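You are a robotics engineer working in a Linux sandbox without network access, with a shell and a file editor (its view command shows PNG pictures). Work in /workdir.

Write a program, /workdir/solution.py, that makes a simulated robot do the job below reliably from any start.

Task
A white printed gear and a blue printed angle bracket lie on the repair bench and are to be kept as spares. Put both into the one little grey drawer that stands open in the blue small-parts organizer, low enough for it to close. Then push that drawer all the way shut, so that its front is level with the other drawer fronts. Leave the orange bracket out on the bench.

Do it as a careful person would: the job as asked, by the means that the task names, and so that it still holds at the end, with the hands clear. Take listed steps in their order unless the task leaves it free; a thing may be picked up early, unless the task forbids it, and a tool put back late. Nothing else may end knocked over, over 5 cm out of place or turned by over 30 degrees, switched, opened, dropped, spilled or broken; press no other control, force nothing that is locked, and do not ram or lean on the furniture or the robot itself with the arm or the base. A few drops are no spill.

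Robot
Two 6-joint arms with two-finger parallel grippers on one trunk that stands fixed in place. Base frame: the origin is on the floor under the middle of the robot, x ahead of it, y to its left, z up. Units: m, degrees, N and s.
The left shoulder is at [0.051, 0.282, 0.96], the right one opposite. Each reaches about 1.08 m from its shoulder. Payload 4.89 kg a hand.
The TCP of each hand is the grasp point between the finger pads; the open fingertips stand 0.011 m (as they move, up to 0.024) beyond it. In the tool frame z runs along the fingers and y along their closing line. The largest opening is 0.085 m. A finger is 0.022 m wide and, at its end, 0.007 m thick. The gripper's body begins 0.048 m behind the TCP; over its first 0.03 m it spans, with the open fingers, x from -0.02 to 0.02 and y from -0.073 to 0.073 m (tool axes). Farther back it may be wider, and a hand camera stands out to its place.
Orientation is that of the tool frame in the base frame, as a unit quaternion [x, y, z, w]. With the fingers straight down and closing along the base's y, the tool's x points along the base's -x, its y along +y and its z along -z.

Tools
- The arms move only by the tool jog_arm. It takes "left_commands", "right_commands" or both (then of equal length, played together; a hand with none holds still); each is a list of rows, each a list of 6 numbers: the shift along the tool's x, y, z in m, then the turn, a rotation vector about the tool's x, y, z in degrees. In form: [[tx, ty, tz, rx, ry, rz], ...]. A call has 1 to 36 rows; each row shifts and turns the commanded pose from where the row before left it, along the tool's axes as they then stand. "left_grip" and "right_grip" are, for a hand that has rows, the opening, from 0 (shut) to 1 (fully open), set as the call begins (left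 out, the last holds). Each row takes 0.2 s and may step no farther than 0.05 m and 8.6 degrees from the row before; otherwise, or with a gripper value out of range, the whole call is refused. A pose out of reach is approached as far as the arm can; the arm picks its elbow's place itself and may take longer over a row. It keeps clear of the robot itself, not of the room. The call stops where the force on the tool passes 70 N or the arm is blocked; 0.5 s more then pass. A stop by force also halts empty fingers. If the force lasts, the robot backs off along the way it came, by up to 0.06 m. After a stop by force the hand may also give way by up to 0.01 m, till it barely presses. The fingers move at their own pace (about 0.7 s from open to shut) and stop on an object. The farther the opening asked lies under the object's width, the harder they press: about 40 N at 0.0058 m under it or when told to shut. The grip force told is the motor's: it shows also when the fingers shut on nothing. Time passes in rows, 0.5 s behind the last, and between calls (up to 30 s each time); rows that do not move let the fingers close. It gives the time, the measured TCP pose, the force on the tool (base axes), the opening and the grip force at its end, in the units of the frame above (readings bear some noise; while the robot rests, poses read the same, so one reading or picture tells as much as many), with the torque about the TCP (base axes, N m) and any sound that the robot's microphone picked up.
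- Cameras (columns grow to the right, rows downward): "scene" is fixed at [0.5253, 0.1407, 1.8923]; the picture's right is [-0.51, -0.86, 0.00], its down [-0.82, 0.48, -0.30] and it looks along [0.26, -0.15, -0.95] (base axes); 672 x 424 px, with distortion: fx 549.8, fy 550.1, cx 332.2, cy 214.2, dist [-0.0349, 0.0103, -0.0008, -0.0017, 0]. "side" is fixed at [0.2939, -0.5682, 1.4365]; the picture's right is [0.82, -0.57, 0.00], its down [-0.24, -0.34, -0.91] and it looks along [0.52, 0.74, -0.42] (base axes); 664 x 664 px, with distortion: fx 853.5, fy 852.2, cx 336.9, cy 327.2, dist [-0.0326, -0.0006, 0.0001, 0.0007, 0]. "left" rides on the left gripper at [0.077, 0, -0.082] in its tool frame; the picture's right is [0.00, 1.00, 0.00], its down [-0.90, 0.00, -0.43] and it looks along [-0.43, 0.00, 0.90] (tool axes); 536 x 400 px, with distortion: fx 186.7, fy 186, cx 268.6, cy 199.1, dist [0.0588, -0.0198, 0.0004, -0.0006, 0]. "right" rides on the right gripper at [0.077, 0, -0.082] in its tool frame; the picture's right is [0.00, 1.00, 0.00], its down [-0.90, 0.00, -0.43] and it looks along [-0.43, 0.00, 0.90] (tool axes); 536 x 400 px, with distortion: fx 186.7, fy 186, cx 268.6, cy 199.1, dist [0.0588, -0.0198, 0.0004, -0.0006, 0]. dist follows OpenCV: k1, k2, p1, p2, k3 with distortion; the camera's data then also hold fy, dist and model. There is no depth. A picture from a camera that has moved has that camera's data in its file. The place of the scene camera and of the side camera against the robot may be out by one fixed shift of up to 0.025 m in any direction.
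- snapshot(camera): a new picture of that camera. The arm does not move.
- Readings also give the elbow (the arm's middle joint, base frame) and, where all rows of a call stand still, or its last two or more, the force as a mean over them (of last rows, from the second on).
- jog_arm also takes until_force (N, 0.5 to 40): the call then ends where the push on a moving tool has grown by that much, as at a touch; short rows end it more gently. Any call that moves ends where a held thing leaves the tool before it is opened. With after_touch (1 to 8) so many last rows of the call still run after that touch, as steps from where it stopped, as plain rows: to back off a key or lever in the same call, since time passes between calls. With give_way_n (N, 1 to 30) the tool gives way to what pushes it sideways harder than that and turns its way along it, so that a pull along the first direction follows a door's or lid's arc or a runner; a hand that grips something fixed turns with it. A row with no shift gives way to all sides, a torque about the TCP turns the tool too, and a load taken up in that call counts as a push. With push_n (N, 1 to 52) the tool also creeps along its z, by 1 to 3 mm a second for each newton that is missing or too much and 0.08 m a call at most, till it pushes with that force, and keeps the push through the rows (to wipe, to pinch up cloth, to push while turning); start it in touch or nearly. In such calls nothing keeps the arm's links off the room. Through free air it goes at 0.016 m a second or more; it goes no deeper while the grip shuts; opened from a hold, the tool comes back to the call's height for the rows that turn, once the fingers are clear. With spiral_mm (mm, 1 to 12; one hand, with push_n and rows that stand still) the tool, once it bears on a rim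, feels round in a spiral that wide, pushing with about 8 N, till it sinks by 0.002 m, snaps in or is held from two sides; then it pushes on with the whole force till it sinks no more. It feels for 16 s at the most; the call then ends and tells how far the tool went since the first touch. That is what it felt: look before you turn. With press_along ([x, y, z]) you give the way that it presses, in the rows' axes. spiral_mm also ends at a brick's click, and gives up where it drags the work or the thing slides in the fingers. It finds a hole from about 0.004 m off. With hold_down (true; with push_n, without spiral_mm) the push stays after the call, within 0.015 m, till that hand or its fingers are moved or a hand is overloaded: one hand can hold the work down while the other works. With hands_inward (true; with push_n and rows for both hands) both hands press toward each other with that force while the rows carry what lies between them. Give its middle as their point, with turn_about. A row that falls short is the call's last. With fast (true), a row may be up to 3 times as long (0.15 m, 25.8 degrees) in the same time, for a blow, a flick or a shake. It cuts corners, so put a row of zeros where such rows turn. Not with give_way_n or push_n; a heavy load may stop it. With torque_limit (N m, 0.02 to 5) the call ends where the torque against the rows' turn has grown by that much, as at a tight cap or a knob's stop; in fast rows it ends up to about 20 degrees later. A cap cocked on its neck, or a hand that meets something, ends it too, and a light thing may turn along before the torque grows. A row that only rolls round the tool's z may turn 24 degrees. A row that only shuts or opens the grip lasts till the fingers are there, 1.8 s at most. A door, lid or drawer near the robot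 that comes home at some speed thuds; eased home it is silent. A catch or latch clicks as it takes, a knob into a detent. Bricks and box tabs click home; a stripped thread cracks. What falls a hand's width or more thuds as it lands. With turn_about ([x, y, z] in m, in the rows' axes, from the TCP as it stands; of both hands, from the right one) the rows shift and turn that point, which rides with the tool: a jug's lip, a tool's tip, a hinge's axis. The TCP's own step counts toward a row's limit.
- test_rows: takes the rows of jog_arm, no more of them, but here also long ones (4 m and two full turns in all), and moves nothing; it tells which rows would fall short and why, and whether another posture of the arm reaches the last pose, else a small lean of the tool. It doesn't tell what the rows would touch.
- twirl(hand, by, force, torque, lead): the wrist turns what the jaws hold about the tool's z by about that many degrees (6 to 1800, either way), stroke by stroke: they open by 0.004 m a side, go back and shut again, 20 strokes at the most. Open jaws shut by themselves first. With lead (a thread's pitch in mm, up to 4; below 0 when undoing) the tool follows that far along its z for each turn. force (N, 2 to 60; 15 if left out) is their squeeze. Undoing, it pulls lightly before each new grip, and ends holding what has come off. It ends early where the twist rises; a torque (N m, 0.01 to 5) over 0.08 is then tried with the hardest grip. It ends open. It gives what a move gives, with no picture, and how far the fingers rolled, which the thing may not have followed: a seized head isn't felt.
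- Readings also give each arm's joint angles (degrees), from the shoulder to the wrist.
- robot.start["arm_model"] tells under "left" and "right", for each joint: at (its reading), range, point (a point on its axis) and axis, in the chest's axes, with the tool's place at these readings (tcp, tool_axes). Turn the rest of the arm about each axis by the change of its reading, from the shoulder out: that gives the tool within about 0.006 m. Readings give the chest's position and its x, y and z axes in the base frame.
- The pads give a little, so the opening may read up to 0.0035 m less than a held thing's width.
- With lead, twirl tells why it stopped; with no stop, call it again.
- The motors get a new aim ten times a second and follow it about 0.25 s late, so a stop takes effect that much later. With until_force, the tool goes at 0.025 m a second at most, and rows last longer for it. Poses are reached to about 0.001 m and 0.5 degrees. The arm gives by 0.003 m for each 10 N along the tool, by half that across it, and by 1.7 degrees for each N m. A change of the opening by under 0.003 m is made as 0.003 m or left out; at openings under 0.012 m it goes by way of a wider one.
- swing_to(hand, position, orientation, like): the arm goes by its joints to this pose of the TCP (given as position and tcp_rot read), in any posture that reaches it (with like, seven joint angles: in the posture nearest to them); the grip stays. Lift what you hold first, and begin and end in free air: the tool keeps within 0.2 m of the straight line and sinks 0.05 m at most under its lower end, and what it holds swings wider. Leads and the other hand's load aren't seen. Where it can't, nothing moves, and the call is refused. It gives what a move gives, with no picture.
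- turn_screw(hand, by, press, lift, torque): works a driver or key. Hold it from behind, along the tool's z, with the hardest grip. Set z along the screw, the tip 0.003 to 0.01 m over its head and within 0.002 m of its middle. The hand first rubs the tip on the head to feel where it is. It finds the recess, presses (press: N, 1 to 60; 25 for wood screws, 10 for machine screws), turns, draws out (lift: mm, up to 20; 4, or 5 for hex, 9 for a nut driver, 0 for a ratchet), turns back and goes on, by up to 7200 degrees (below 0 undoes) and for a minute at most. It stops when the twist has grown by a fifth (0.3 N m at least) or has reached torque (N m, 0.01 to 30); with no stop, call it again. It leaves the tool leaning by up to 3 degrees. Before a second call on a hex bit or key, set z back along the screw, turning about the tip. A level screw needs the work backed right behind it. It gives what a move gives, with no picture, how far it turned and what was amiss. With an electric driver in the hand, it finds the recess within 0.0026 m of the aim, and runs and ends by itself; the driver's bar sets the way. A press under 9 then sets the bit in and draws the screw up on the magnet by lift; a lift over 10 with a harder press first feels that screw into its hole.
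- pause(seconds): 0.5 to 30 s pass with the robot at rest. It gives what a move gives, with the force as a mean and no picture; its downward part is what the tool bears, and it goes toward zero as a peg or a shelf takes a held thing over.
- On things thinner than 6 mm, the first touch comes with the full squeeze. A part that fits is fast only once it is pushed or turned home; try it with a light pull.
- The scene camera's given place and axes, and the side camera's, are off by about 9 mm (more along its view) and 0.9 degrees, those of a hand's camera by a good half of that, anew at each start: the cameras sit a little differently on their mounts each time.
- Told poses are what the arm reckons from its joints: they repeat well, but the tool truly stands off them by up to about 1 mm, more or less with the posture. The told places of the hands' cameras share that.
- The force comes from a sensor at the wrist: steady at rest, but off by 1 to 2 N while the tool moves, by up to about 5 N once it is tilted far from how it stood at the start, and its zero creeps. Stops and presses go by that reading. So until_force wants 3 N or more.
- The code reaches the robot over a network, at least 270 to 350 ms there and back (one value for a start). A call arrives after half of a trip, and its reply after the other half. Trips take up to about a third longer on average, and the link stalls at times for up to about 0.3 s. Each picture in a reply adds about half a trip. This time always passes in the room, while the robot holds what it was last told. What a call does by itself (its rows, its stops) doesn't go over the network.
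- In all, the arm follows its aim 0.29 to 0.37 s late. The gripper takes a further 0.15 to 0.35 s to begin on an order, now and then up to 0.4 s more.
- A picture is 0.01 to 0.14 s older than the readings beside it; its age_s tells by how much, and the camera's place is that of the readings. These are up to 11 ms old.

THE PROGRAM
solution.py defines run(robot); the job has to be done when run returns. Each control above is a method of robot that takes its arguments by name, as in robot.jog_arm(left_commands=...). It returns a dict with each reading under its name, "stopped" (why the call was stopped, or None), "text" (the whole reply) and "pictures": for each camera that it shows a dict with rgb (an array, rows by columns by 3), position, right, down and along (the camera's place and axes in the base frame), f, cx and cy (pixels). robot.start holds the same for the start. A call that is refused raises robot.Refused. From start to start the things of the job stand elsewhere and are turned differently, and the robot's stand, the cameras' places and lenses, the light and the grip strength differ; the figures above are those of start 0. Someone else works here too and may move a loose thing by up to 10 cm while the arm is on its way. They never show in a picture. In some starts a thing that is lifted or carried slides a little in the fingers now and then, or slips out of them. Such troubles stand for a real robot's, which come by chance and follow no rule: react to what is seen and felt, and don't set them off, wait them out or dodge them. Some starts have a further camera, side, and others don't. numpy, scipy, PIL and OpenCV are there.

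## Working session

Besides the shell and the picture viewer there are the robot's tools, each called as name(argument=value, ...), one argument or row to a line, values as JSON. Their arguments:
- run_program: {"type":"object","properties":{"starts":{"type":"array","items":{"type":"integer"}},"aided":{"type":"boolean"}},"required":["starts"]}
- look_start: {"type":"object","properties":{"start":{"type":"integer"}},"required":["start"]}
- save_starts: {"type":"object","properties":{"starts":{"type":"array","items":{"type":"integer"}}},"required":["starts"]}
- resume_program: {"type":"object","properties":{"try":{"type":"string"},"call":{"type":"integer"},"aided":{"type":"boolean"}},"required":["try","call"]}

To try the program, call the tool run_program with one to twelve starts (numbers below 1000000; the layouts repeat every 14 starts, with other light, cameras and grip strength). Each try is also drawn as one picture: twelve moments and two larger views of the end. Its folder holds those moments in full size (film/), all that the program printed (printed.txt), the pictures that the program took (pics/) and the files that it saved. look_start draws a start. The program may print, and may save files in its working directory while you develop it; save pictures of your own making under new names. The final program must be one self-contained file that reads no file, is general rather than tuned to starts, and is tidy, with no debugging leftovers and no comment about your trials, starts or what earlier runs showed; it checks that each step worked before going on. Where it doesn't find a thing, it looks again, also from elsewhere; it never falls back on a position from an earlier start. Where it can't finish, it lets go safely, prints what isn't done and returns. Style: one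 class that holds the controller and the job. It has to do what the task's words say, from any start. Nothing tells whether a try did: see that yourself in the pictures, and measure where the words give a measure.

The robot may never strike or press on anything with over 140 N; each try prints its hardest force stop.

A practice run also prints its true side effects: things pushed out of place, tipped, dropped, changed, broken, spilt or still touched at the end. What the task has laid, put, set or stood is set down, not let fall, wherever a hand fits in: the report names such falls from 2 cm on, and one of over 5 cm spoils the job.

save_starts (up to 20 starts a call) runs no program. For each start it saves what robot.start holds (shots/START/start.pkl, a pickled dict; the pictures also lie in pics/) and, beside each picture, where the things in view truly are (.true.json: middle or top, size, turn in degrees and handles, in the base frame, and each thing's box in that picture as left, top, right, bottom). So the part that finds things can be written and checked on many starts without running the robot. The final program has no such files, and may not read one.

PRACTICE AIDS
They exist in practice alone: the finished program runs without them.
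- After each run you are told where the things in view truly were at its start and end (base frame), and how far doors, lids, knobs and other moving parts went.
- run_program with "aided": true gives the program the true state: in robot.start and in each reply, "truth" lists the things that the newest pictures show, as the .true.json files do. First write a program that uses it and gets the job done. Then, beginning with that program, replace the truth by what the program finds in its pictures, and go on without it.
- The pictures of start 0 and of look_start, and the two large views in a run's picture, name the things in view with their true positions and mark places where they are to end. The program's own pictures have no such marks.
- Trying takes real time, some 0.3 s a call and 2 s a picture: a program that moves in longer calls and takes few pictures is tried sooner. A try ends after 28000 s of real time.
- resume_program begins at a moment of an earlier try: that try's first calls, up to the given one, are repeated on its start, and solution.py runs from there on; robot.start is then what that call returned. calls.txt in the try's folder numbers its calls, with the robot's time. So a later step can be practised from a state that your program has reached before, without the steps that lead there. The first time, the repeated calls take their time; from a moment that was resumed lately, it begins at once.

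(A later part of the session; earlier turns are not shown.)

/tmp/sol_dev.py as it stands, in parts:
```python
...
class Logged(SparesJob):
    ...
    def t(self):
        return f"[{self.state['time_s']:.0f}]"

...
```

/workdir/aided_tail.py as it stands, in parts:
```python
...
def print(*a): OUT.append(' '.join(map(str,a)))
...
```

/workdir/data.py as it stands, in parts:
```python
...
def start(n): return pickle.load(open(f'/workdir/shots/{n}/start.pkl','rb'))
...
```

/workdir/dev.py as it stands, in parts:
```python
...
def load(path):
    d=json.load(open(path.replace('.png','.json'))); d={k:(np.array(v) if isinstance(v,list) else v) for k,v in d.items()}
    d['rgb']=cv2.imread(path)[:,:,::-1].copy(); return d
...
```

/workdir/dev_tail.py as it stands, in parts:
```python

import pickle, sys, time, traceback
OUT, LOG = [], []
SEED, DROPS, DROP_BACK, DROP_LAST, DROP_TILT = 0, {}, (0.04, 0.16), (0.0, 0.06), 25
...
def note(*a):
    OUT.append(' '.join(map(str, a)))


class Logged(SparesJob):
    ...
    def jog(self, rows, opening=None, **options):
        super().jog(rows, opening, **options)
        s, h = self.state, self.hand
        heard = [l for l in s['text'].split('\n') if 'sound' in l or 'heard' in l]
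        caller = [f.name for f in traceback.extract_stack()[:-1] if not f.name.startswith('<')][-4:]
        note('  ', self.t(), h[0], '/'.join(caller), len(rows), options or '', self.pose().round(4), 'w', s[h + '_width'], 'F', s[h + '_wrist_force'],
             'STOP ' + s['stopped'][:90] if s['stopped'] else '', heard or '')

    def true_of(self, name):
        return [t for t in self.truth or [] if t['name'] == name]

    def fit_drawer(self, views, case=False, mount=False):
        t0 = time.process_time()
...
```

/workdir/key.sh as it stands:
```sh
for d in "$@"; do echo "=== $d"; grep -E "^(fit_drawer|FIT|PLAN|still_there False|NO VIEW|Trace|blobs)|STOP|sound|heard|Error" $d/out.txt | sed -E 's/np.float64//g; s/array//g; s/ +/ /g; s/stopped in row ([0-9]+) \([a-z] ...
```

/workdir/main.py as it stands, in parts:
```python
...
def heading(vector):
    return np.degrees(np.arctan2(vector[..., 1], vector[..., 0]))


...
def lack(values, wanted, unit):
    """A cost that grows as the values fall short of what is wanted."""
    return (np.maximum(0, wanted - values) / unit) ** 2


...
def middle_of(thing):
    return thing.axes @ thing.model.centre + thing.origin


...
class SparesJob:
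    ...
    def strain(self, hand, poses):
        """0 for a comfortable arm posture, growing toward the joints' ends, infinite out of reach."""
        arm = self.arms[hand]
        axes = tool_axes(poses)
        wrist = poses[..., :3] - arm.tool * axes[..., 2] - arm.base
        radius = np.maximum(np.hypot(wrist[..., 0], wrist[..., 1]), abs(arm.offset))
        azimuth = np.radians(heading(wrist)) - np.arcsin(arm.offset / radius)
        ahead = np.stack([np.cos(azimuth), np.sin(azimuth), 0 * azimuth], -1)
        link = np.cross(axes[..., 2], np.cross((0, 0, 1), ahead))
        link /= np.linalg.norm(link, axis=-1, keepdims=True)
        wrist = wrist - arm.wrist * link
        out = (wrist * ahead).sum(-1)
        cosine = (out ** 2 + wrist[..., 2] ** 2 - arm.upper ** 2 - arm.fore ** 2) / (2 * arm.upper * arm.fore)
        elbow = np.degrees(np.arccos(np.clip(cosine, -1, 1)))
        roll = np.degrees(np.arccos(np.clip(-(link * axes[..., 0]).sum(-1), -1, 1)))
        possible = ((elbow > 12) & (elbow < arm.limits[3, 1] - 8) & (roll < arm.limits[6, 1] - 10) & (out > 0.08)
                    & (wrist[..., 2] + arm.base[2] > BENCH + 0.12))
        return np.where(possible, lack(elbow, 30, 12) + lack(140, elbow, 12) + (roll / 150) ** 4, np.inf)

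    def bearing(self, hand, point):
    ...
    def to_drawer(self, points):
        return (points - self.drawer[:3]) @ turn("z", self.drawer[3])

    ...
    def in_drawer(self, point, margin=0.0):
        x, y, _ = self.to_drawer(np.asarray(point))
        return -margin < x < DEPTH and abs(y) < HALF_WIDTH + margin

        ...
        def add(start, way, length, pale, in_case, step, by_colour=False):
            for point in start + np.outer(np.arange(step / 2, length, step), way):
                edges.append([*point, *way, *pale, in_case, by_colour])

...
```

```bash
cd /workdir; sed -n 800,1165p main.py
```

```text
        def misses(values, rest):
            rays = placed(lying(values, rest), "core") - eyes[:, None]
            scale = (middle[2] - eyes[:, None, 2:]) / rays[..., 2:]
            miss = ((eyes[:, None] + rays * scale) @ ways.T + FILLET * scale).max(1) - reach
            return np.r_[np.where(free, miss, np.minimum(miss, 0)).ravel(), values[2] - ground, values[4:] / 30] / 0.001

        fit, rest = min(((least_squares(misses, [*centre[:2], ground, yaw, 0, 0], args=(rest,), loss="soft_l1", max_nfev=15,
                                        x_scale=[0.01] * 3 + [0.3] * 3), rest)
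                         for rest in BRACKET.rests for yaw in np.radians(np.arange(0, 360, 60))), key=lambda pair: pair[0].cost)
        if fit.cost > 120 + 2 * free.sum():
            return None
        flat = fit.x[2] - ground < 0.004 and np.hypot(*fit.x[4:]) < np.radians(6)
        return lying(np.r_[fit.x[:2], ground, fit.x[3], 0, 0] if flat else fit.x, rest)

    def still_there(self, thing):
        """Whether the hand's camera shows the thing's colour, and no bare bench, where the thing should be."""
        view = self.snapshot(self.hand)
        pixels = self.project(view, placed(thing, "inner"))
        own = sample(view.dim_grey if thing.model is GEAR else view.blue, pixels)
        return own.mean() > 0.2 and (sample(view.mat, pixels) * (1 - own)).mean() < 0.2

    def fit(self, model, views, near, half):
        return (self.fit_gear if model is GEAR else self.fit_bracket)(views, near, half)

    def inspect_drawer(self, model):
        """The thing as it lies in the drawer, or None. The second round of looks goes in under the case."""
        self.use(self.nearest_first(self.drawer)[0])
        self.clutter = None
        for depth, eye_depth, eye_height in ((0.068, 0.025, 0.19), (0.15, -0.04, 0.16)):
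            middle = self.from_drawer((depth, 0, 0.024))
            views = [self.look(middle, self.from_drawer((eye_depth, side, eye_height))) for side in (-0.06, 0, 0.06)]
            self.fit_drawer(views)
            thing = self.fit(model, views, middle, 0.052)
            if thing and self.in_drawer(middle_of(thing), 0.01):
                return thing
        return None

    def look_over(self, place):
        """A picture from well above a place on the bench, by a hand that gets near it."""
        hands = self.nearest_first(self.drawer)
        self.use(hands[0] if apart(self.arms[hands[0]].base, place) < 1.0 else self.nearest_first(place)[0])
        place = np.array([*place[:2], BENCH + 0.012])
        return self.look(place, place + turn("z", self.bearing(self.hand, place)) @ (-0.1, 0, 0.26))

    def inspect_bench(self, model, place, overview):
        """The thing as it lies at this place of the overview, or None; also maps what lies round it."""
        ahead = turn("z", self.bearing(self.hand, place))
        views = [overview] + [self.look(place, place + ahead @ eye) for eye in ((0, -0.09, 0.18), (0.06, 0, 0.19), (0, 0.09, 0.18))]
        thing = self.fit(model, views, place, 0.025)
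        if thing:
            self.map_clutter(views, thing)
        return thing

    def leads(self, model, last):
        """Places where the thing may be, from ever wider looks round."""
        front, inside = self.from_drawer((-0.15, 0, 0)), self.from_drawer((0.068, 0, 0))
        if last is None:
            yield from self.blobs(model, self.first_views["scene"], front, 0.9)[:1]
        else:
            yield last
            if self.in_drawer(last, 0.1):
                yield front if self.in_drawer(last) else inside
        for hand in HANDS:
            self.park(hand)
        for camera in self.fixed_cameras:
            yield from self.blobs(model, self.snapshot(camera), front, 0.9)[:2]
        yield inside
        yield from self.from_drawer([(-0.15, side, 0) for side in (0, -0.22, -0.44, 0.22, 0.44)] + [(0.03, -0.25, 0)])

    def find(self, model, last):
        """The thing, looked for first where it was last known to be."""
        refuted = []
        for lead in self.leads(model, last):
            if self.in_drawer(lead):
                thing = self.inspect_drawer(model)
                if thing:
                    return thing
                continue
            overview = self.look_over(lead)
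            for place in self.blobs(model, overview, lead, 0.16)[:2]:
                if sum(apart(place, other) < 0.015 for other in refuted) < 2:
                    thing = self.inspect_bench(model, place, overview)
                    if thing:
                        return thing
                    refuted.append(place)
        raise RuntimeError(f"the {model.name} was not found")

    # ------------------------------------------------------------------ planning

    def way_in(self, hand, pose, skin):
        """The cost of coming down straight to this pose, and the pose in free air from which that is done best."""
        if self.furniture_gap(carried(pose, skin)).min() < 0.003:
            return np.inf, None
        inside = self.in_drawer(pose[:3])
        clear = self.drawer[2] + (RIM + 0.02 if inside else CLUTTER + 0.01)
        best, above_best = np.inf, None
        for back, more_tilt in ((0, 0), (0.02, 0), (0.04, 0), (-0.02, 0), (0, 8), (-0.012, 8), (0.03, 8), (-0.04, 0)):
            above = pose + (*(-back * turn("z", pose[3])[:2, 0]), 0, 0, more_tilt)
            above[2] += clear - carried(above, skin)[:, 2].min()
            path = np.linspace(pose, above, 10)
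            cost = self.strain(hand, path[1:]).max() + more_tilt / 16 + abs(back) * (2 if inside else 10)
            if cost < best:
                points = carried(path, skin)
                gap = self.furniture_gap(points).min()
                cost += (0.008 / gap) ** 2 if gap > 0.003 else np.inf
                cost += 0 if inside else lack(self.clutter_gap(points).min(), 0.014, 0.006)
                if cost < best:
                    best, above_best = cost, above
            if best < 0.05:
                break
        return best, above_best

    def grasps(self, hand, thing, release_tilts):
        """Yields the clear ways to take the thing, best first, for letting it go at one of these leans of the hand."""
        options, poses, costs = [], [], []
        for (point, axis, width, cost), flip, tilt in itertools.product(thing.rest.grips, (90, -90), range(-45, 46, 5)):
            pose, lean = np.array([0, 0, 0, heading(thing.axes @ axis) + flip, tilt], float), np.radians(tilt)
            tip = thing.axes @ point + thing.origin + turn("z", pose[3]) @ (0.008 * np.sin(lean), 0, 0.011 * abs(np.sin(lean)))
            pose[:3] = tip - tool_axes(pose)[:, 2] * tip_reach(width)
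            held = in_hand(thing, pose)
            askew = settling(thing.model, tool_axes(grid([0], [0], [0], [0], release_tilts)) @ held.axes)[0].min()
            off_centre = (held.axes @ thing.model.centre + held.origin) @ (np.cos(lean), 0, -np.sin(lean))
            tried = sum(apart(pose, other) < 0.02 and abs(wrap(pose[3] - other[3])) < 40 and abs(tilt - other[4]) < 12
                        for other in self.failed_grasps)
            options.append((width, width + 0.018))
            poses.append(pose)
            costs.append(np.inf if askew > 33 else cost + (askew / 20) ** 2 + (tilt / thing.model.tilt_scale) ** 2 + 4 * tried
                         + ((off_centre - 0.003) / 0.012) ** 2 + 0.2 * (wrap(pose[3] - self.bearing(hand, tip)) / 90) ** 2)

        def examine(index):
            skin = hand_skin(options[index][1])
            if carried(poses[index], skin)[:, 2].min() < self.drawer[2] + 0.003:
                return np.inf, None
            return self.way_in(hand, poses[index], skin)

        for cost, index, above in ranked(np.array(costs) + self.strain(hand, np.array(poses)), examine):
            yield SimpleNamespace(cost=cost, pose=poses[index], above=above, width=options[index][0], opening=options[index][1])

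    def set_downs(self, held, options):
        """For options (x, y, z, yaw, tilt) in the drawer's frame: the hand poses that put the held thing's foot
        there, its corners, the cost of its lean, and how far it sinks once let go."""
        poses = options[:, :5] * (0, 0, 0, 1, 1)
        corners = carried(poses, placed(held, "corners"))
        low, high = corners.min(1), corners.max(1)
        poses[:, :3] = options[:, :3] - np.c_[(low + high)[:, :2] / 2, low[:, 2]]
        lean, sink = settling(held.model, tool_axes(poses) @ held.axes)
        return poses, corners + poses[:, None, :3], np.where(lean < 33, (lean / 20) ** 2, np.inf), sink

    def best_place(self, hand, held, width, poses, costs):
        opening = width + (0.01 if width < 0.03 else 0.006)
        skin = np.vstack([hand_skin(opening), placed(held)])
        for cost, index, above in ranked(costs + self.strain(hand, poses) + 0.3, lambda i: self.way_in(hand, poses[i], skin)):
            return SimpleNamespace(cost=cost, pose=poses[index], above=above, opening=opening)
        return None

    def drawer_place(self, hand, held, width):
        """How to set the held thing down in the drawer: deep if the other one is to follow, else beside or at worst on it."""
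        other = next((thing for name, thing in self.stowed.items() if name != held.model.name), None)
        top = FLOOR if other is None else self.to_drawer(placed(other))[:, 2].max()
        options = grid(np.arange(0.03, 0.112, 0.004), np.arange(-0.032, 0.033, 0.008),
                       sorted({top, *(FLOOR + np.array([0, 0.006, 0.012, 0.022]))}), np.arange(-20, 21, 10), np.arange(0, 46, 5))
        poses, corners, cost, sink = self.set_downs(held, options)
        front, side = corners[..., 0].min(1), HALF_WIDTH - WALL - np.abs(corners[..., 1]).max(1)
        fall = options[:, 2] - FLOOR
        cost += (options[:, 3] / 30) ** 2 + lack(front, 0.015, 0.005) + lack(side, 0.012, 0.005)
        if other is None:
            cost += lack(front, 0.07, 0.008)
        else:
            ways = ring(1, 0, 36).T
            gap = ((corners @ ways).min(1) - (self.to_drawer(placed(other)) @ ways).max(0)).max(1)
            on_top = (gap <= 0.001) & (options[:, 2] == top) & (corners[..., 2].max(1) < RIM + sink)
            balance = apart(carried(poses, middle_of(held)[None])[:, 0], self.to_drawer(middle_of(other)))
            cost += np.where(on_top, 25 + (balance / 0.004) ** 2, np.where(gap > 0.001, lack(gap, 0.012, 0.004), np.inf))
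            fall[on_top] = 0
        cost += fall / 0.003 + lack(0.014, fall + sink, 0.003)
        cost[(front < 0.008) | (side < 0.004)] = np.inf
        return self.best_place(hand, held, width, self.from_drawer(poses), cost)

    def bench_place(self, hand, held, width):
        """How to set the held thing down on free bench, where the hand nearest the drawer can take it easily."""
        spots = self.to_drawer(self.clutter.free_spots)
        turns = grid(np.arange(0, 360, 20), np.arange(-40, 41, 10))
        options = np.c_[np.repeat(spots, len(turns), 0), np.tile(turns, (len(spots), 1))]
        poses, _, cost, _ = self.set_downs(held, options)
        poses, taker = self.from_drawer(poses), self.nearest_first(self.drawer)[0]
        again = [poses * (1, 1, 1, 1, 0) + (0, 0, 0.1, flip, 25) for flip in (0, 180)]
        cost += 2 * self.strain(taker, np.array(again)).min(0) + apart(options, (-0.15, 0)) / 0.1
        return self.best_place(hand, held, width, poses, cost) if len(spots) else None

    def drawer_tilts(self, hand):
        """The leans of this hand at which it can let go of something in the drawer."""
        tilts = [tilt for tilt in range(20, 46, 5) if self.strain(hand, self.from_drawer([0.06, 0, 0.06, 0, tilt])) < 1.2]
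        return [tilts[0] + change for change in (-5, 0, 5)] if tilts else []

    def plans(self, hand, thing, choose_place, release_tilts, extra):
        """A few whole plans for moving the thing with this hand, each holding it in a different way."""
        found, holds = [], []
        for grasp in self.grasps(hand, thing, release_tilts) if release_tilts else ():
            held = in_hand(thing, grasp.pose)
            hold = np.r_[middle_of(held), 0.05 * held.axes[:, 2]]
            if all(np.linalg.norm(hold - other) > 0.002 for other in holds):
                holds.append(hold)
                place = choose_place(hand, held, grasp.width)
                if place:
                    found.append(SimpleNamespace(cost=extra + grasp.cost + place.cost, hand=hand, grasp=grasp, place=place))
            if len(found) == 4 or len(holds) == 10:
                break
        return found

    def plan(self, thing):
        """The best plan that brings the thing into the drawer or, if it is awkward to take, to a handier place; or None."""
        hands, found = self.nearest_first(self.drawer), []
        for hand, extra in zip(hands, (0, 5)):
            if all(plan.cost > extra for plan in found):
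                found += self.plans(hand, thing, self.drawer_place, self.drawer_tilts(hand), extra)
        awkward = all(plan.grasp.cost > 6 for plan in found)
        for hand, extra in zip(hands, (14, 16)):
            if awkward and self.clutter and all(plan.cost > extra for plan in found):
                found += self.plans(hand, thing, self.bench_place, range(-40, 41, 10), extra)
        return min(found, key=lambda plan: plan.cost, default=None)

    # ------------------------------------------------------------------ the job

    def pick(self, thing, grasp):
        """Take hold of the thing, if it is still where it was seen."""
        if not self.travel(grasp.above, opening=grasp.opening):
            self.failed_grasps.append(grasp.pose)
            return
        if self.ease(grasp.pose) < 0.004 and self.still_there(thing):
            self.grip(0)
            self.holding = abs(self.width() - grasp.width) < 0.004
            if self.holding:
                return
            self.grip(grasp.opening)
        self.failed_grasps.append(grasp.pose)
        self.move(grasp.above, step=0.015)

    def release(self, way):
        self.holding = False
        self.grip(way.opening)
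        self.move(way.above, step=0.015)

    def carry(self, thing, grasp, place):
        """Carry the held thing to its place, or back if the way there is barred. Returns where it should be now."""
        held = in_hand(thing, self.pose())

        def whereabouts():
            return carried(self.pose(), middle_of(held)[None])[0]

        self.move(grasp.above, step=0.015)
        if not self.holding:
            self.move(grasp.above, step=0.015)
            return middle_of(thing)
        for way in (place, grasp):
            arrived = self.travel(way.above, held)
            if not self.holding:
                break
            if arrived or way is grasp:
                short = self.ease(way.pose - (0, 0, 0.004, 0, 0))
                if short < 0.024 or not self.holding or way is grasp:
                    spot = whereabouts()
                    self.release(way)
                    return spot
                self.move(way.above, step=0.015)
            self.failed_grasps.append(grasp.pose)
        return whereabouts()

    def lies_well(self, thing):
        """Whether the thing is under the drawer's rim, and leaves room in front if the other one is to follow."""
        points = self.to_drawer(placed(thing))
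        return points[:, 2].max() < RIM + 0.002 and bool(self.stowed or points[:, 0].min() > 0.058)

    def stow(self, model):
        """Get the thing into the drawer and see it lie there."""
        last, shifts = None, 0
        for _ in range(9):
            thing = self.find(model, last)
            inside = self.in_drawer(middle_of(thing))
            shifts += inside
            plan = None if inside and (self.lies_well(thing) or shifts > 3) else self.plan(thing)
            if plan is None and inside:
                self.stowed[model.name] = thing
                return
            if plan is None:
                raise RuntimeError(f"there is no clear way to take the {model.name}")
            self.use(plan.hand)
            self.pick(thing, plan.grasp)
            last = self.carry(thing, plan.grasp, plan.place) if self.holding else middle_of(thing)
        raise RuntimeError(f"the {model.name} could not be brought into the drawer")

    def push_pose(self, depth, tilt):
        """The pose in which the back of the shut fingers has pushed the handle in by this depth."""
        axes = tool_axes(np.array([0, 0, 0, 0, tilt], float))
        tcp = (depth - BAR_OUT, 0, BAR_HEIGHT) + axes @ (BAR_RADIUS + 0.011, 0, 0.006 - tip_reach(0))
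        return self.from_drawer([*tcp, 0, tilt])

    def push_drawer(self):
        """Push the drawer home, ever more slowly, until it stops."""
        out = self.drawer[4]
        tilt = min((45, 40, 35, 30), key=lambda t: self.strain(self.hand, self.push_pose(out + 0.008, t)) + ((t - 30) / 12) ** 2)
        before = self.push_pose(-0.02, tilt)
        above = before + (0, 0, 0.085, 0, 0)
        if self.travel(above, opening=0) and self.ease(before) < 0.004:
            for left, step, force in ((0.02, 0.005, 15), (0.005, 0.002, 12), (-0.008, 0.0006, 7)):
                if left < out + 0.015:
                    self.move(self.push_pose(out - left, tilt), step=step, until_force=force)
            depth = self.to_drawer(self.pose()[:3])[0] - self.to_drawer(self.push_pose(0, tilt)[:3])[0]
            before = self.push_pose(depth - 0.04, tilt)
            above = self.push_pose(depth - 0.07, tilt) + (0, 0, 0.085, 0, 0)
            self.move(before, step=0.015)
            self.drawer = slid(self.drawer, np.clip(out - depth, 0, out))
        self.move(above, step=0.02)

    def shut_drawer(self):
        """Shut the drawer and see that its front is level with the others."""
        self.use(self.nearest_first(self.drawer)[0])
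        for _ in range(3):
            self.push_drawer()
            target = self.from_drawer((-BAR_OUT - 0.01, 0, 0.04))
            views = [self.look(target, self.from_drawer((-0.14, side, 0.19))) for side in (-0.06, 0.06)]
            self.fit_drawer(views, case=True)
            if self.drawer[4] < 0.002:
                return
        raise RuntimeError(f"the drawer still stands out by {1000 * self.drawer[4]:.0f} mm")

    def let_go(self):
        """Set down whatever is still held, and take the hand away."""
        if self.holding:
            above = self.pose()
            self.ease(above - (0, 0, above[2] - BENCH - 0.025, 0, 0))
            self.release(SimpleNamespace(opening=self.width() + 0.01, above=above))
        self.park(self.hand or HANDS[0])

    def attempt(self, step, *arguments):
        """Run a step of the job; True if it worked, else says why not."""
        try:
            step(*arguments)
            return True
        except Exception as trouble:
            print(f"Trouble: {trouble}")
            if step != self.let_go:
                self.attempt(self.let_go)
            return False

    def run(self):
        if self.attempt(self.find_drawer):
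            for model in (GEAR, BRACKET) * 2:
                if model.name not in self.stowed:
                    self.attempt(self.stow, model)
        missing = [model.name for model in (GEAR, BRACKET) if model.name not in self.stowed]
        if missing:
            print(f"Not done: the {' and the '.join(missing)} did not get into the drawer, which is left open.")
        elif not self.attempt(self.shut_drawer):
            print("Not done: the gear and the bracket are in the drawer, but it is not shut.")
        else:
            self.attempt(self.let_go)
            print("Done: the gear and the bracket are in the drawer, and it is shut.")


def run(robot):
    SparesJob(robot).run()
```

```bash
cd /workdir; ls runs | tail -30; grep -rl "leant" runs/*/*.txt | head -40
```

```text
010_start2
010_start3
010_start5
011_start13
011_start4
011_start8
012_start1
012_start13
012_start8
013_start10
013_start13
013_start5
013_start7
019_start207
019_start220
019_start223
019_start244
019_start245
019_start253
019_start259
019_start279
020_start204
020_start206
020_start216
020_start219
020_start239
020_start241
020_start242
020_start268
021_start1
runs/021_start1/printed.txt
```

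```bash
cd /workdir; cat solution.py | head -80; cat runs/021*/printed.txt | cut -c1-220 | head -70
```

```text
"""Put the white gear and the blue bracket into the open drawer of the organizer, then shut it.

A hand pose is (x, y, z, yaw, tilt): the TCP, the heading of the fingers and their lean from straight down
toward that heading. The closing line stays level. The drawer is (x, y, z, yaw, out): a frame on the bench under
the middle of its front, with x into the organizer and z up, and how far it stands out.
"""
import functools
import heapq
import itertools
from types import SimpleNamespace

import cv2
import numpy as np
from scipy import ndimage
from scipy.optimize import least_squares
from scipy.spatial.transform import Rotation

HANDS = ("left", "right")
FULL_OPENING = 0.085
BENCH, CLUTTER = 0.9, 0.085

# The tint of the bench mat in white light, as log(green / red) and log(blue / green), and how far a cast may shift these.
MAT_TINT, CASTS = np.array([0.29, 0.06]), np.linspace(-0.18, 0.18, 37)

# The drawer, its handle and the case of the organizer.
HALF_WIDTH, WALL, DEPTH, BOTTOM, FLOOR, RIM, OPEN = 0.0655, 0.003, 0.22, 0.0053, 0.008, 0.0655, 0.13
BAR_OUT, BAR_HEIGHT, BAR_HALF, BAR_RADIUS, POST_SIDE, POST_RADIUS = 0.024, 0.027, 0.0335, 0.004, 0.0234, 0.003
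ROW, COLUMN, CASE_TOP, CASE_SIDE, CASE_DEPTH = 0.07, 0.136, 0.215, 0.071, 0.2

# The gear and the bracket.
GEAR_RADIUS, GEAR_DISC, HUB_RADIUS, GEAR_HEIGHT, TEETH = 0.0248, 0.008, 0.009, 0.018, 16
LENGTH, WIDTH, HEIGHT, PLATE, UPRIGHT, FILLET = 0.06, 0.04, 0.036, 0.016, 0.008, 0.003

# How far a fit may move the case (x, y, z, yaw), the drawer in it, and a hand camera on its mount (shift, turn).
CASE_DOUBT, SLIDE_DOUBT = np.array([0.1, 0.1, 0.0002, 10]), 0.02
MOUNT_DOUBT = np.array([0.003, 0.003, 0.006, 0.005, 0.005, 0.005])


def turn(axis, degrees):
    return Rotation.from_euler(axis, degrees, degrees=True).as_matrix()


def wrap(degrees):
    return (degrees + 180.0) % 360.0 - 180.0


def heading(vector):
    return np.degrees(np.arctan2(vector[..., 1], vector[..., 0]))


def apart(a, b):
    """Level distance."""
    return np.linalg.norm(np.asarray(a)[..., :2] - np.asarray(b)[..., :2], axis=-1)


def ramp(values, zero, one):
    return np.clip((values - zero) / (one - zero), 0, 1)


def lack(values, wanted, unit):
    """A cost that grows as the values fall short of what is wanted."""
    return (np.maximum(0, wanted - values) / unit) ** 2


def grid(*axes):
    return np.stack(np.meshgrid(*axes, indexing="ij"), -1).reshape(-1, len(axes)).astype(float)


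def ring(radius, z, count):
    angle = np.linspace(0, 2 * np.pi, count, endpoint=False)
    return np.stack([radius * np.cos(angle), radius * np.sin(angle), np.full(count, z)], 1)


def box_skin(low, high, step):
    """Points on the surface of a box."""
    points = grid(*[np.linspace(a, b, max(2, int(np.ceil((b - a) / step)) + 1)) for a, b in zip(low, high)])
    return points[(np.isclose(points, low) | np.isclose(points, high)).any(1)]


def ranked(costs, examine, limit=1500):
0.45 141.0 [-141.0, -2.3, 0.0, 71.8] [] None
0.45 147.0 [-146.8, -2.0, 0.0, 71.5] [] None
0.45 153.0 [-152.8, -2.3, 0.0, 71.8] ['the left upper arm leant on something, up to 39 N'] None
0.28 141.0 [-141.0, -29.8, 0.0, 114.9] [] None
0.28 147.0 [-147.2, -29.8, 0.0, 114.9] [] None
0.28 153.0 [-153.0, -29.8, 0.0, 115.0] ['the left upper arm leant on something, up to 36 N'] None
```

```bash
cd /workdir; ls runs/021_start1 runs/021_start1/film shots/1 shots/1/pics; tail -40 solution.py; grep -c "" runs/021_start1/printed.txt; grep -l "STOP\|blocked" runs/*/out.txt | wc -l; grep -h "STOP" runs/*/out.txt | grep -v "force on the tool changed" | cut -c1-260 | head -30
```

```text
runs/021_start1:
calls.txt
film
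film.png
pics
printed.txt
solution.py

runs/021_start1/film:
00_0s.png
01_6s.png
02_13s.png
03_19s.png
04_25s.png
05_30s.png
06_36s.png
07_43s.png
08_49s.png
09_54s.png
10_58s.png
11_59s.png

shots/1:
pics
start.pkl

shots/1/pics:
000_left.json
000_left.png
000_left.true.json
000_right.json
000_right.png
000_right.true.json
000_scene.json
000_scene.png
000_scene.true.json
000_side.json
000_side.png
000_side.true.json

    def run(self):
        if self.attempt(self.find_drawer):
            for model in (GEAR, BRACKET) * 2:
                if model.name not in self.stowed:
                    self.attempt(self.stow, model)
        missing = [model.name for model in (GEAR, BRACKET) if model.name not in self.stowed]
        if missing:
            print(f"Not done: the {' and the '.join(missing)} did not get into the drawer, which is left open.")
        elif not self.attempt(self.shut_drawer):
            print("Not done: the gear and the bracket are in the drawer, but it is not shut.")
        else:
            self.attempt(self.let_go)
            print("Done: the gear and the bracket are in the drawer, and it is shut.")


def run(robot):
    SparesJob(robot).run()


def run(robot):
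    job = SparesJob(robot)
    job.hand = "left"
    base = job.arms["left"].base
    def pose(az, out, z):
        p = base[:2] + turn("z", az)[:2, :2] @ (out, job.arms["left"].offset)
        return np.array([*p, z, az, 0])
    for out, z in ((0.45, 1.28), (0.28, 1.12)):
        for az in (60, 100, 135):
            job.move(pose(az, out, z))
        for az in np.arange(141, 160, 1.5):
            job.move(pose(az, out, z), step=0.004)
            s = job.state
            lean = [l for l in s["text"].split("\n") if "leant" in l]
            if lean or az % 6 == 3:
                print(out, az, s["left_joint angles"][:4], lean, s["stopped"] and s["stopped"][:50])
            if lean:
                robot.snapshot(camera="side"); robot.snapshot(camera="scene")
                break
        job.move(pose(135, out, z))
6
55
   [30] l inspect_bench/look/travel/move 4  [  -0.0578    0.6522    1.0136 -130.914    -4.5062] w 0.0853 F [0.5, 0.4, 0.1] STOP stopped in row 5 (left hand): the arm was blocked; the commanded pose is now the measured  
   [148] r attempt/stow/carry/move 6  [  0.6281  -0.1101   1.0206 -51.4728  19.9905] w 0.0 F [-0.6, -0.2, -0.7] STOP stopped in row 7 (right hand): the held thing left the tool; the commanded pose is now the 
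   [30] l inspect_bench/look/travel/move 4  [  -0.0576    0.6516    1.0126 -131.014    -4.5554] w 0.0853 F [0.4, 0.3, 0.2] STOP stopped in row 5 (left hand): the arm was blocked; the commanded pose is now the measured  
   [72] r stow/carry/carry/move 6  [ 0.6029  0.038   1.0175 30.2684  0.302 ] w 0.0 F [-0.1, 0.6, -0.1] STOP stopped in row 7 (right hand): the held thing left the tool; the commanded pose is now the ['heard: thud']
   [216] r carry/carry/travel/move 11  [ 0.693   0.0992  1.031  25.1554  9.7234] w 0.0 F [0.6, -0.5, 0.5] STOP stopped in row 7 (right hand): the held thing left the tool; the commanded pose is now the 
   [30] l inspect_bench/look/travel/move 4  [  -0.0583    0.6521    1.0129 -130.9157   -4.6103] w 0.0853 F [0.9, -0.1, 0.2] STOP stopped in row 5 (left hand): the arm was blocked; the commanded pose is now the measured  
   [75] l inspect_bench/look/travel/move 4  [  -0.0584    0.6517    1.0129 -131.0199   -4.6121] w 0.0853 F [0.3, 0.4, -0.1] STOP stopped in row 5 (left hand): the arm was blocked; the commanded pose is now the measured  
   [77] l inspect_bench/look/travel/move 23  [  -0.0579    0.6529    1.0126 -135.4406   -4.3191] w 0.0853 F [0.2, 0.0, 0.0] STOP stopped in row 3 (left hand): the arm was blocked; the commanded pose is now the measured  
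   [30] l inspect_bench/look/travel/move 4  [  -0.0602    0.652     1.0128 -131.1799   -4.5149] w 0.0851 F [1.3, 1.2, -0.3] STOP stopped in row 5 (left hand): the arm was blocked; the commanded pose is now the measured  
   [190] l carry/carry/travel/move 16  [ 0.5868  0.6287  1.0414 53.4578  9.494 ] w 0.0 F [-0.2, -0.5, -0.4] STOP stopped in row 12 (left hand): the held thing left the tool; the commanded pose is now the 
   [155] r carry/carry/travel/move 16  [ 0.8955 -0.0397  1.0331  0.3298 32.6301] w 0.0 F [-0.9, -1.1, -2.9] STOP stopped in row 14 (right hand): the held thing left the tool; the commanded pose is now th ['heard: thud']
   [29] l inspect_bench/look/travel/move 4  [  -0.0593    0.652     1.0178 -130.6656   -4.9231] w 0.0851 F [0.1, -0.1, 0.5] STOP stopped in row 5 (left hand): the arm was blocked; the commanded pose is now the measured  
   [58] l stow/carry/carry/move 6  [  -0.0115    0.6716    0.988  -150.0041   10.1266] w 0.0 F [0.4, 0.3, -1.0] STOP stopped in row 4 (left hand): the held thing left the tool; the commanded pose is now the  
   [68] l inspect_bench/look/travel/move 4  [  -0.0587    0.6525    1.0185 -130.9175   -4.7145] w 0.0848 F [0.0, -0.2, 0.2] STOP stopped in row 5 (left hand): the arm was blocked; the commanded pose is now the measured  
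   [142] l carry/carry/ease/move 16 {'until_force': 5} [   0.0028    0.9764    0.9596 -269.5344   24.9884] w 0.0 F [-1.4, 0.4, 0.8] STOP stopped in row 16 (left hand): the held thing left the tool; the commanded pose is now the 
   [192] l carry/carry/travel/move 13  [   0.183     0.7283    1.0234 -249.1527   10.0321] w 0.0 F [-0.5, 0.2, 0.2] STOP stopped in row 4 (left hand): the held thing left the tool; the commanded pose is now the  
```

```bash
cd /workdir; grep -c "blocked" runs/*/out.txt | grep -v ":0"; python - <<'E'
import pickle, numpy as np, json
import main as m
class R: pass
for n in range(14):
    r=R(); r.start=pickle.load(open(f'shots/{n}/start.pkl','rb'))
    j=m.SparesJob(r)
    tr=json.load(open(f'shots/{n}/pics/000_scene.true.json'))
    tr = tr if isinstance(tr,list) else tr.get('things',tr)
    d=[t for t in tr if t['name']=='spare drawer'][0]
    ax=-np.array(d['axis']); j.drawer=np.array([*(np.array(d['handles'][0])+ax*0.024)[:2],0.9,m.heading(ax),d['now']])
    print(n, j.drawer.round(3), {h:(j.to_drawer(a.base).round(3).tolist(), round(a.offset,3)) for h,a in j.arms.items()}, [ (t['name'][8:11], j.to_drawer(np.array(t['centre'])).round(2)[:2].tolist()) for t in tr if t['name'].startswith('printed')])
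print(r.start['arm_model']['left'])
E
```

```text
runs/007_start1/out.txt:1
runs/009_start1/out.txt:1
runs/012_start1/out.txt:3
runs/019_start253/out.txt:1
runs/020_start239/out.txt:2
0 [ 0.9    0.196  0.9   -0.     0.13 ] {'left': ([-0.84, 0.224, 0.06], np.float64(-0.134)), 'right': ([-0.84, -0.616, 0.06], np.float64(0.134))} [('gea', [-0.13, -0.1]), ('bra', [-0.14, -0.36]), ('bra', [-0.2, -0.3])]
1 [4.0e-03 9.0e-01 9.0e-01 9.0e+01 1.3e-01] {'left': ([-0.48, -0.056, 0.06], np.float64(-0.134)), 'right': ([-1.32, -0.056, 0.06], np.float64(0.134))} [('gea', [-0.23, 0.02]), ('bra', [-0.22, -0.27]), ('bra', [-0.2, -0.19])]
2 [ 0.9   -0.054  0.9   -0.     0.13 ] {'left': ([-0.84, 0.474, 0.06], np.float64(-0.134)), 'right': ([-0.84, -0.366, 0.06], np.float64(0.134))} [('gea', [-0.18, -0.06]), ('bra', [-0.27, -0.28]), ('bra', [-0.2, -0.38])]
3 [ 0.95  -0.054  0.9   -0.     0.13 ] {'left': ([-0.89, 0.474, 0.06], np.float64(-0.134)), 'right': ([-0.89, -0.366, 0.06], np.float64(0.134))} [('gea', [-0.25, -0.14]), ('bra', [-0.15, -0.14]), ('bra', [-0.2, -0.38])]
4 [ 0.85   0.146  0.9   -0.     0.13 ] {'left': ([-0.79, 0.274, 0.06], np.float64(-0.134)), 'right': ([-0.79, -0.566, 0.06], np.float64(0.134))} [('gea', [-0.25, -0.11]), ('bra', [-0.15, -0.15]), ('bra', [-0.23, -0.25])]
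5 [ 0.85  -0.054  0.9   -0.     0.13 ] {'left': ([-0.79, 0.474, 0.06], np.float64(-0.134)), 'right': ([-0.79, -0.366, 0.06], np.float64(0.134))} [('gea', [-0.12, -0.07]), ('bra', [-0.21, -0.09]), ('bra', [-0.15, -0.25])]
6 [ 1.     0.296  0.9   -0.     0.13 ] {'left': ([-0.94, 0.124, 0.06], np.float64(-0.134)), 'right': ([-0.94, -0.716, 0.06], np.float64(0.134))} [('gea', [-0.17, -0.05]), ('bra', [-0.2, -0.44])]
7 [ 0.95  -0.054  0.9   -0.     0.13 ] {'left': ([-0.89, 0.474, 0.06], np.float64(-0.134)), 'right': ([-0.89, -0.366, 0.06], np.float64(0.134))} [('gea', [-0.19, 0.06]), ('bra', [-0.27, -0.32]), ('bra', [-0.27, -0.25])]
8 [ 0.85  -0.004  0.9   -0.     0.13 ] {'left': ([-0.79, 0.424, 0.06], np.float64(-0.134)), 'right': ([-0.79, -0.416, 0.06], np.float64(0.134))} [('gea', [-0.22, -0.07]), ('bra', [-0.13, -0.16]), ('bra', [-0.15, -0.25])]
9 [ 0.9   -0.054  0.9   -0.     0.13 ] {'left': ([-0.84, 0.474, 0.06], np.float64(-0.134)), 'right': ([-0.84, -0.366, 0.06], np.float64(0.134))} [('gea', [-0.26, -0.02]), ('bra', [-0.21, -0.11]), ('bra', [-0.17, -0.25])]
10 [ 0.9   -0.004  0.9   -0.     0.13 ] {'left': ([-0.84, 0.424, 0.06], np.float64(-0.134)), 'right': ([-0.84, -0.416, 0.06], np.float64(0.134))} [('gea', [-0.27, -0.05]), ('bra', [-0.16, -0.3]), ('bra', [-0.24, -0.25])]
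11 [ 0.9   -0.004  0.9   -0.     0.13 ] {'left': ([-0.84, 0.424, 0.06], np.float64(-0.134)), 'right': ([-0.84, -0.416, 0.06], np.float64(0.134))} [('gea', [-0.24, -0.07]), ('bra', [-0.15, -0.08]), ('bra', [-0.24, -0.25])]
12 [ 0.9   -0.004  0.9   -0.     0.13 ] {'left': ([-0.84, 0.424, 0.06], np.float64(-0.134)), 'right': ([-0.84, -0.416, 0.06], np.float64(0.134))} [('gea', [-0.19, -0.17]), ('bra', [-0.28, -0.16]), ('bra', [-0.24, -0.25])]
13 [ 0.604  0.669  0.9   45.     0.13 ] {'left': ([-0.561, 0.209, 0.06], np.float64(-0.134)), 'right': ([-1.155, -0.385, 0.06], np.float64(0.134))} [('gea', [-0.13, -0.02]), ('bra', [-0.23, -0.08]), ('bra', [-0.24, -0.25])]
{'at': [-36.74, -17.89, 0.0, 86.24, 68.4, 90.03, -36.73], 'range': [[-170.0, 170.0], [-95.0, 112.0], [0.0, 0.0], [2.0, 164.0], [-66.0, 273.0], [-170.0, 170.0], [-175.0, 175.0]], 'point': [[0.06, 0.42, 0.0], [0.1426, 0.3094, 0.0], [0.1426, 0.3094, 0.0], [-0.0404, 0.3363, 0.4044], [0.2515, 0.5543, 0.5491], [0.3275, 0.4525, 0.5491], [0.4077, 0.5124, 0.4491]], 'axis': [[0.0, 0.0, -1.0], [-0.5982, 0.8013, 0.0], [0.0, 0.0, 0.0], [-0.5982, 0.8013, 0.0], [0.5982, -0.8013, 0.0], [0.8013, 0.5982, 0.0008], [-0.0003, -0.0008, 1.0]], 'slides': [False, False, False, False, False, False, False], 'tcp': [0.4077, 0.5125, 0.3071], 'tool_axes': [[-1.0, -0.0002, -0.0003], [-0.0002, 1.0, 0.0008], [0.0003, 0.0008, -1.0]]}
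```

View /workdir/runs/021_start1/film.png

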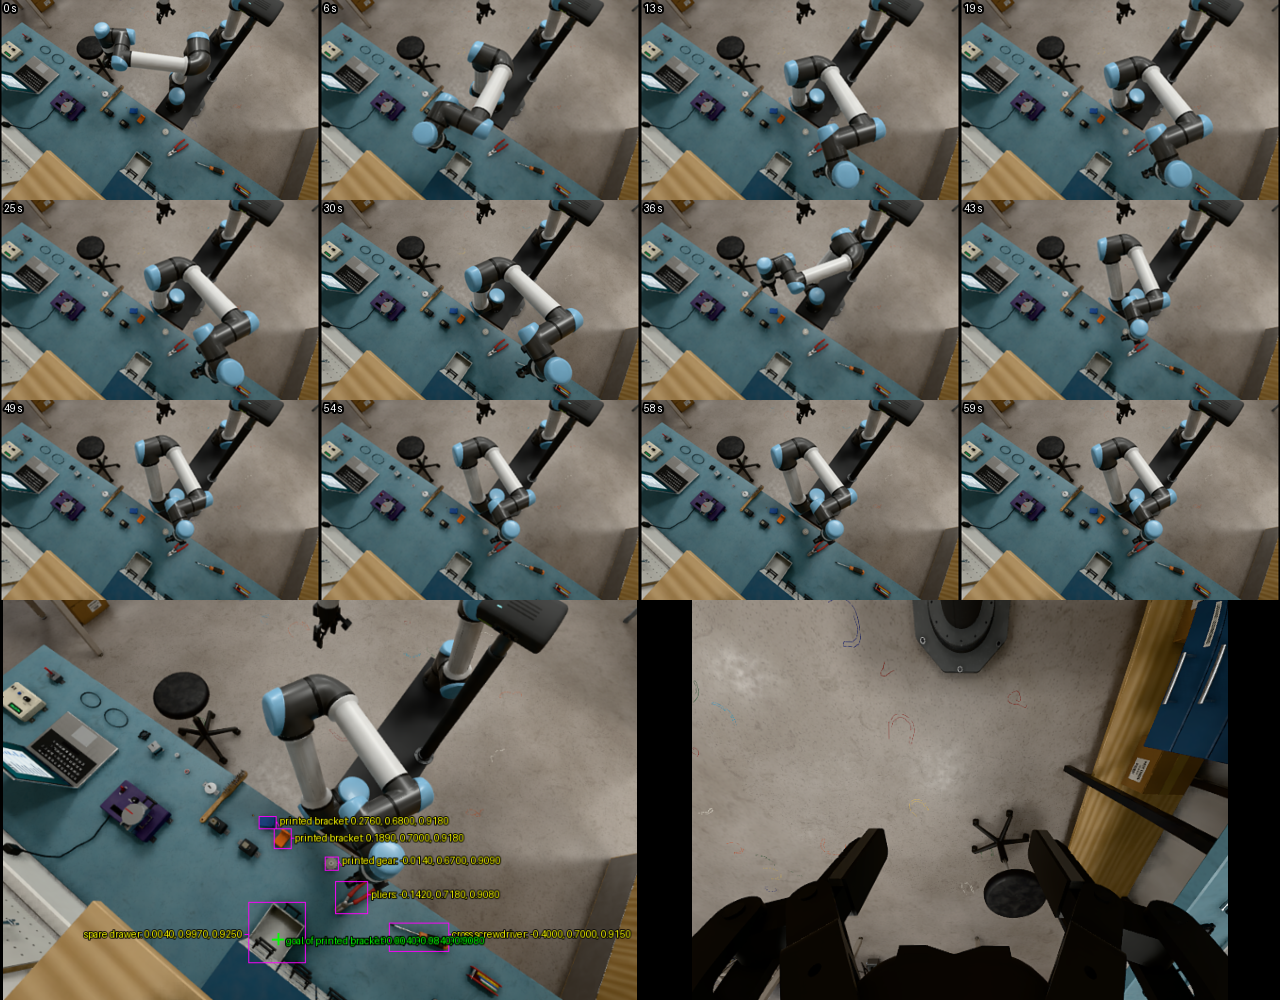

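```bash
cd /workdir; cp main.py main_v2.py; python - <<'E'
import re
s=open('main.py').read()
s=s.replace('''FULL_OPENING = 0.085
BENCH, CLUTTER = 0.9, 0.085
''','''FULL_OPENING, SHOULDER_RADIUS = 0.085, 0.2

# The bench's height, how high the things on it may stand, and how far its edge lies before the organizer.
BENCH, CLUTTER, BENCH_FRONT = 0.9, 0.085, 0.433
''')
s=s.replace('''        """0 for a comfortable arm posture, growing toward the joints' ends, infinite out of reach."""''',
'''        """0 for a comfortable arm posture, growing toward the joints' ends and the bench's edge, infinite out of reach."""''')
s=s.replace('''        link = np.cross(axes[..., 2], np.cross((0, 0, 1), ahead))
''','''        across = np.cross((0, 0, 1), ahead)
        shoulder = arm.base + SHOULDER_RADIUS * np.sign(arm.offset) * across
        room = 1 if self.drawer is None else self.drawer[4] - BENCH_FRONT - self.to_drawer(shoulder)[..., 0]
        link = np.cross(axes[..., 2], across)
''')
s=s.replace('''                    & (wrist[..., 2] + arm.base[2] > BENCH + 0.12))
        return np.where(possible, lack(elbow, 30, 12) + lack(140, elbow, 12) + (roll / 150) ** 4, np.inf)
''','''                    & (wrist[..., 2] + arm.base[2] > BENCH + 0.12) & (room > 0.011))
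        cost = lack(elbow, 30, 12) + lack(140, elbow, 12) + (roll / 150) ** 4 + lack(room, 0.025, 0.008)
        return np.where(possible, cost, np.inf)
''')
s=s.replace("if thing and self.in_drawer(middle_of(thing), 0.01):","if thing and self.in_drawer(middle_of(thing)):")
open('main.py','w').write(s)
d=open('dev_tail.py').read()
d=d.replace("""        heard = [l for l in s['text'].split('\\n') if 'sound' in l or 'heard' in l]
""","""        heard = [l for l in s['text'].split('\\n') if 'sound' in l or 'heard' in l or 'leant' in l or 'touch' in l[:60] and 'stopped' not in l]
        for l in s['text'].split('\\n'):
            key = re.sub(r'[-\\d.,\\[\\] ]+', ' ', l)[:70]
            if key not in KINDS:
                KINDS.add(key)
                note('KIND', l[:200])
""").replace("import pickle, sys,","import re, pickle, sys,").replace("OUT, LOG = [], []","OUT, LOG, KINDS = [], [], set()")
d=d.replace("""'w', s[h + '_width'],""","""'J', s[h + '_joint angles'][0], 'w', s[h + '_width'],""")
open('dev_tail.py','w').write(d)
E
sed -i 's/|STOP|sound/|STOP|leant|sound/' key.sh; diff main_v2.py main.py; cat plan_test3.py
```

```text
19,20c19,22
< FULL_OPENING = 0.085
< BENCH, CLUTTER = 0.9, 0.085
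---
> FULL_OPENING, SHOULDER_RADIUS = 0.085, 0.2
> 
> # The bench's height, how high the things on it may stand, and how far its edge lies before the organizer.
> BENCH, CLUTTER, BENCH_FRONT = 0.9, 0.085, 0.433
292c294
<         """0 for a comfortable arm posture, growing toward the joints' ends, infinite out of reach."""
---
>         """0 for a comfortable arm posture, growing toward the joints' ends and the bench's edge, infinite out of reach."""
299c301,304
<         link = np.cross(axes[..., 2], np.cross((0, 0, 1), ahead))
---
>         across = np.cross((0, 0, 1), ahead)
>         shoulder = arm.base + SHOULDER_RADIUS * np.sign(arm.offset) * across
>         room = 1 if self.drawer is None else self.drawer[4] - BENCH_FRONT - self.to_drawer(shoulder)[..., 0]
>         link = np.cross(axes[..., 2], across)
307,308c312,314
<                     & (wrist[..., 2] + arm.base[2] > BENCH + 0.12))
<         return np.where(possible, lack(elbow, 30, 12) + lack(140, elbow, 12) + (roll / 150) ** 4, np.inf)
---
>                     & (wrist[..., 2] + arm.base[2] > BENCH + 0.12) & (room > 0.011))
>         cost = lack(elbow, 30, 12) + lack(140, elbow, 12) + (roll / 150) ** 4 + lack(room, 0.025, 0.008)
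>         return np.where(possible, cost, np.inf)
834c840
<             if thing and self.in_drawer(middle_of(thing), 0.01):
---
>             if thing and self.in_drawer(middle_of(thing)):
# random placements / rests, planner only
from plan_test2 import *
rng=np.random.default_rng(int(sys.argv[1])); N=int(sys.argv[2]); mode=sys.argv[3]
def lying(j,model,r,xy,yaw):
    rest=model.rests[r]; axes=turn('z',yaw)@rest.axes
    o=j.from_drawer([*xy,0]); o[2]=j.ground(o)-rest.foot
    o[:2]-=(axes@model.centre)[:2]
    return SimpleNamespace(model=model,rest=rest,axes=axes,origin=o)
J={i:job(i) for i in (0,1,3,4,6,10,13)}
for n in range(N):
    i=rng.choice(list(J)); j=J[i]; j.stowed={}
    model,r={'gear1':(GEAR,1),'gear0':(GEAR,0),'br0':(BRACKET,0),'brx':(BRACKET,rng.integers(1,5))}[mode]
    if model is BRACKET: j.stowed['gear']=lying(j,GEAR,0,(0.09,0),0)
    while True:
        xy=(rng.uniform(-0.28,0.08),rng.uniform(-0.2,0.15)); th=lying(j,model,r,xy,rng.uniform(0,360))
        if j.furniture_gap(placed(th)).min()>0.004 and not j.in_drawer(middle_of(th)): break
    spots=j.from_drawer(grid(np.arange(-0.26,-0.09,0.02),np.arange(-0.1,0.1,0.02),[0]))
    j.clutter=SimpleNamespace(corner=np.zeros(3),cell=1,distance=np.ones((3,3,3)),free_spots=spots)
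    t=time.time(); p=j.plan(th); t=time.time()-t
    if p is None: print(i,r,np.round(xy,3),'NONE %.0fs'%t); continue
    loc=j.to_drawer(p.place.pose[:3])
    print(i,r,np.round(xy,3),p.hand[0],'g %.0f %.0f w%.3f c%.1f'%(wrap(p.grasp.pose[3]-j.drawer[3]),p.grasp.pose[4],p.grasp.width,p.grasp.cost),'->' if j.in_drawer(p.place.pose[:3]) else 'BENCH',loc.round(3),'%.0f c%.1f %.0fs'%(p.place.pose[4],p.place.cost,t))
```

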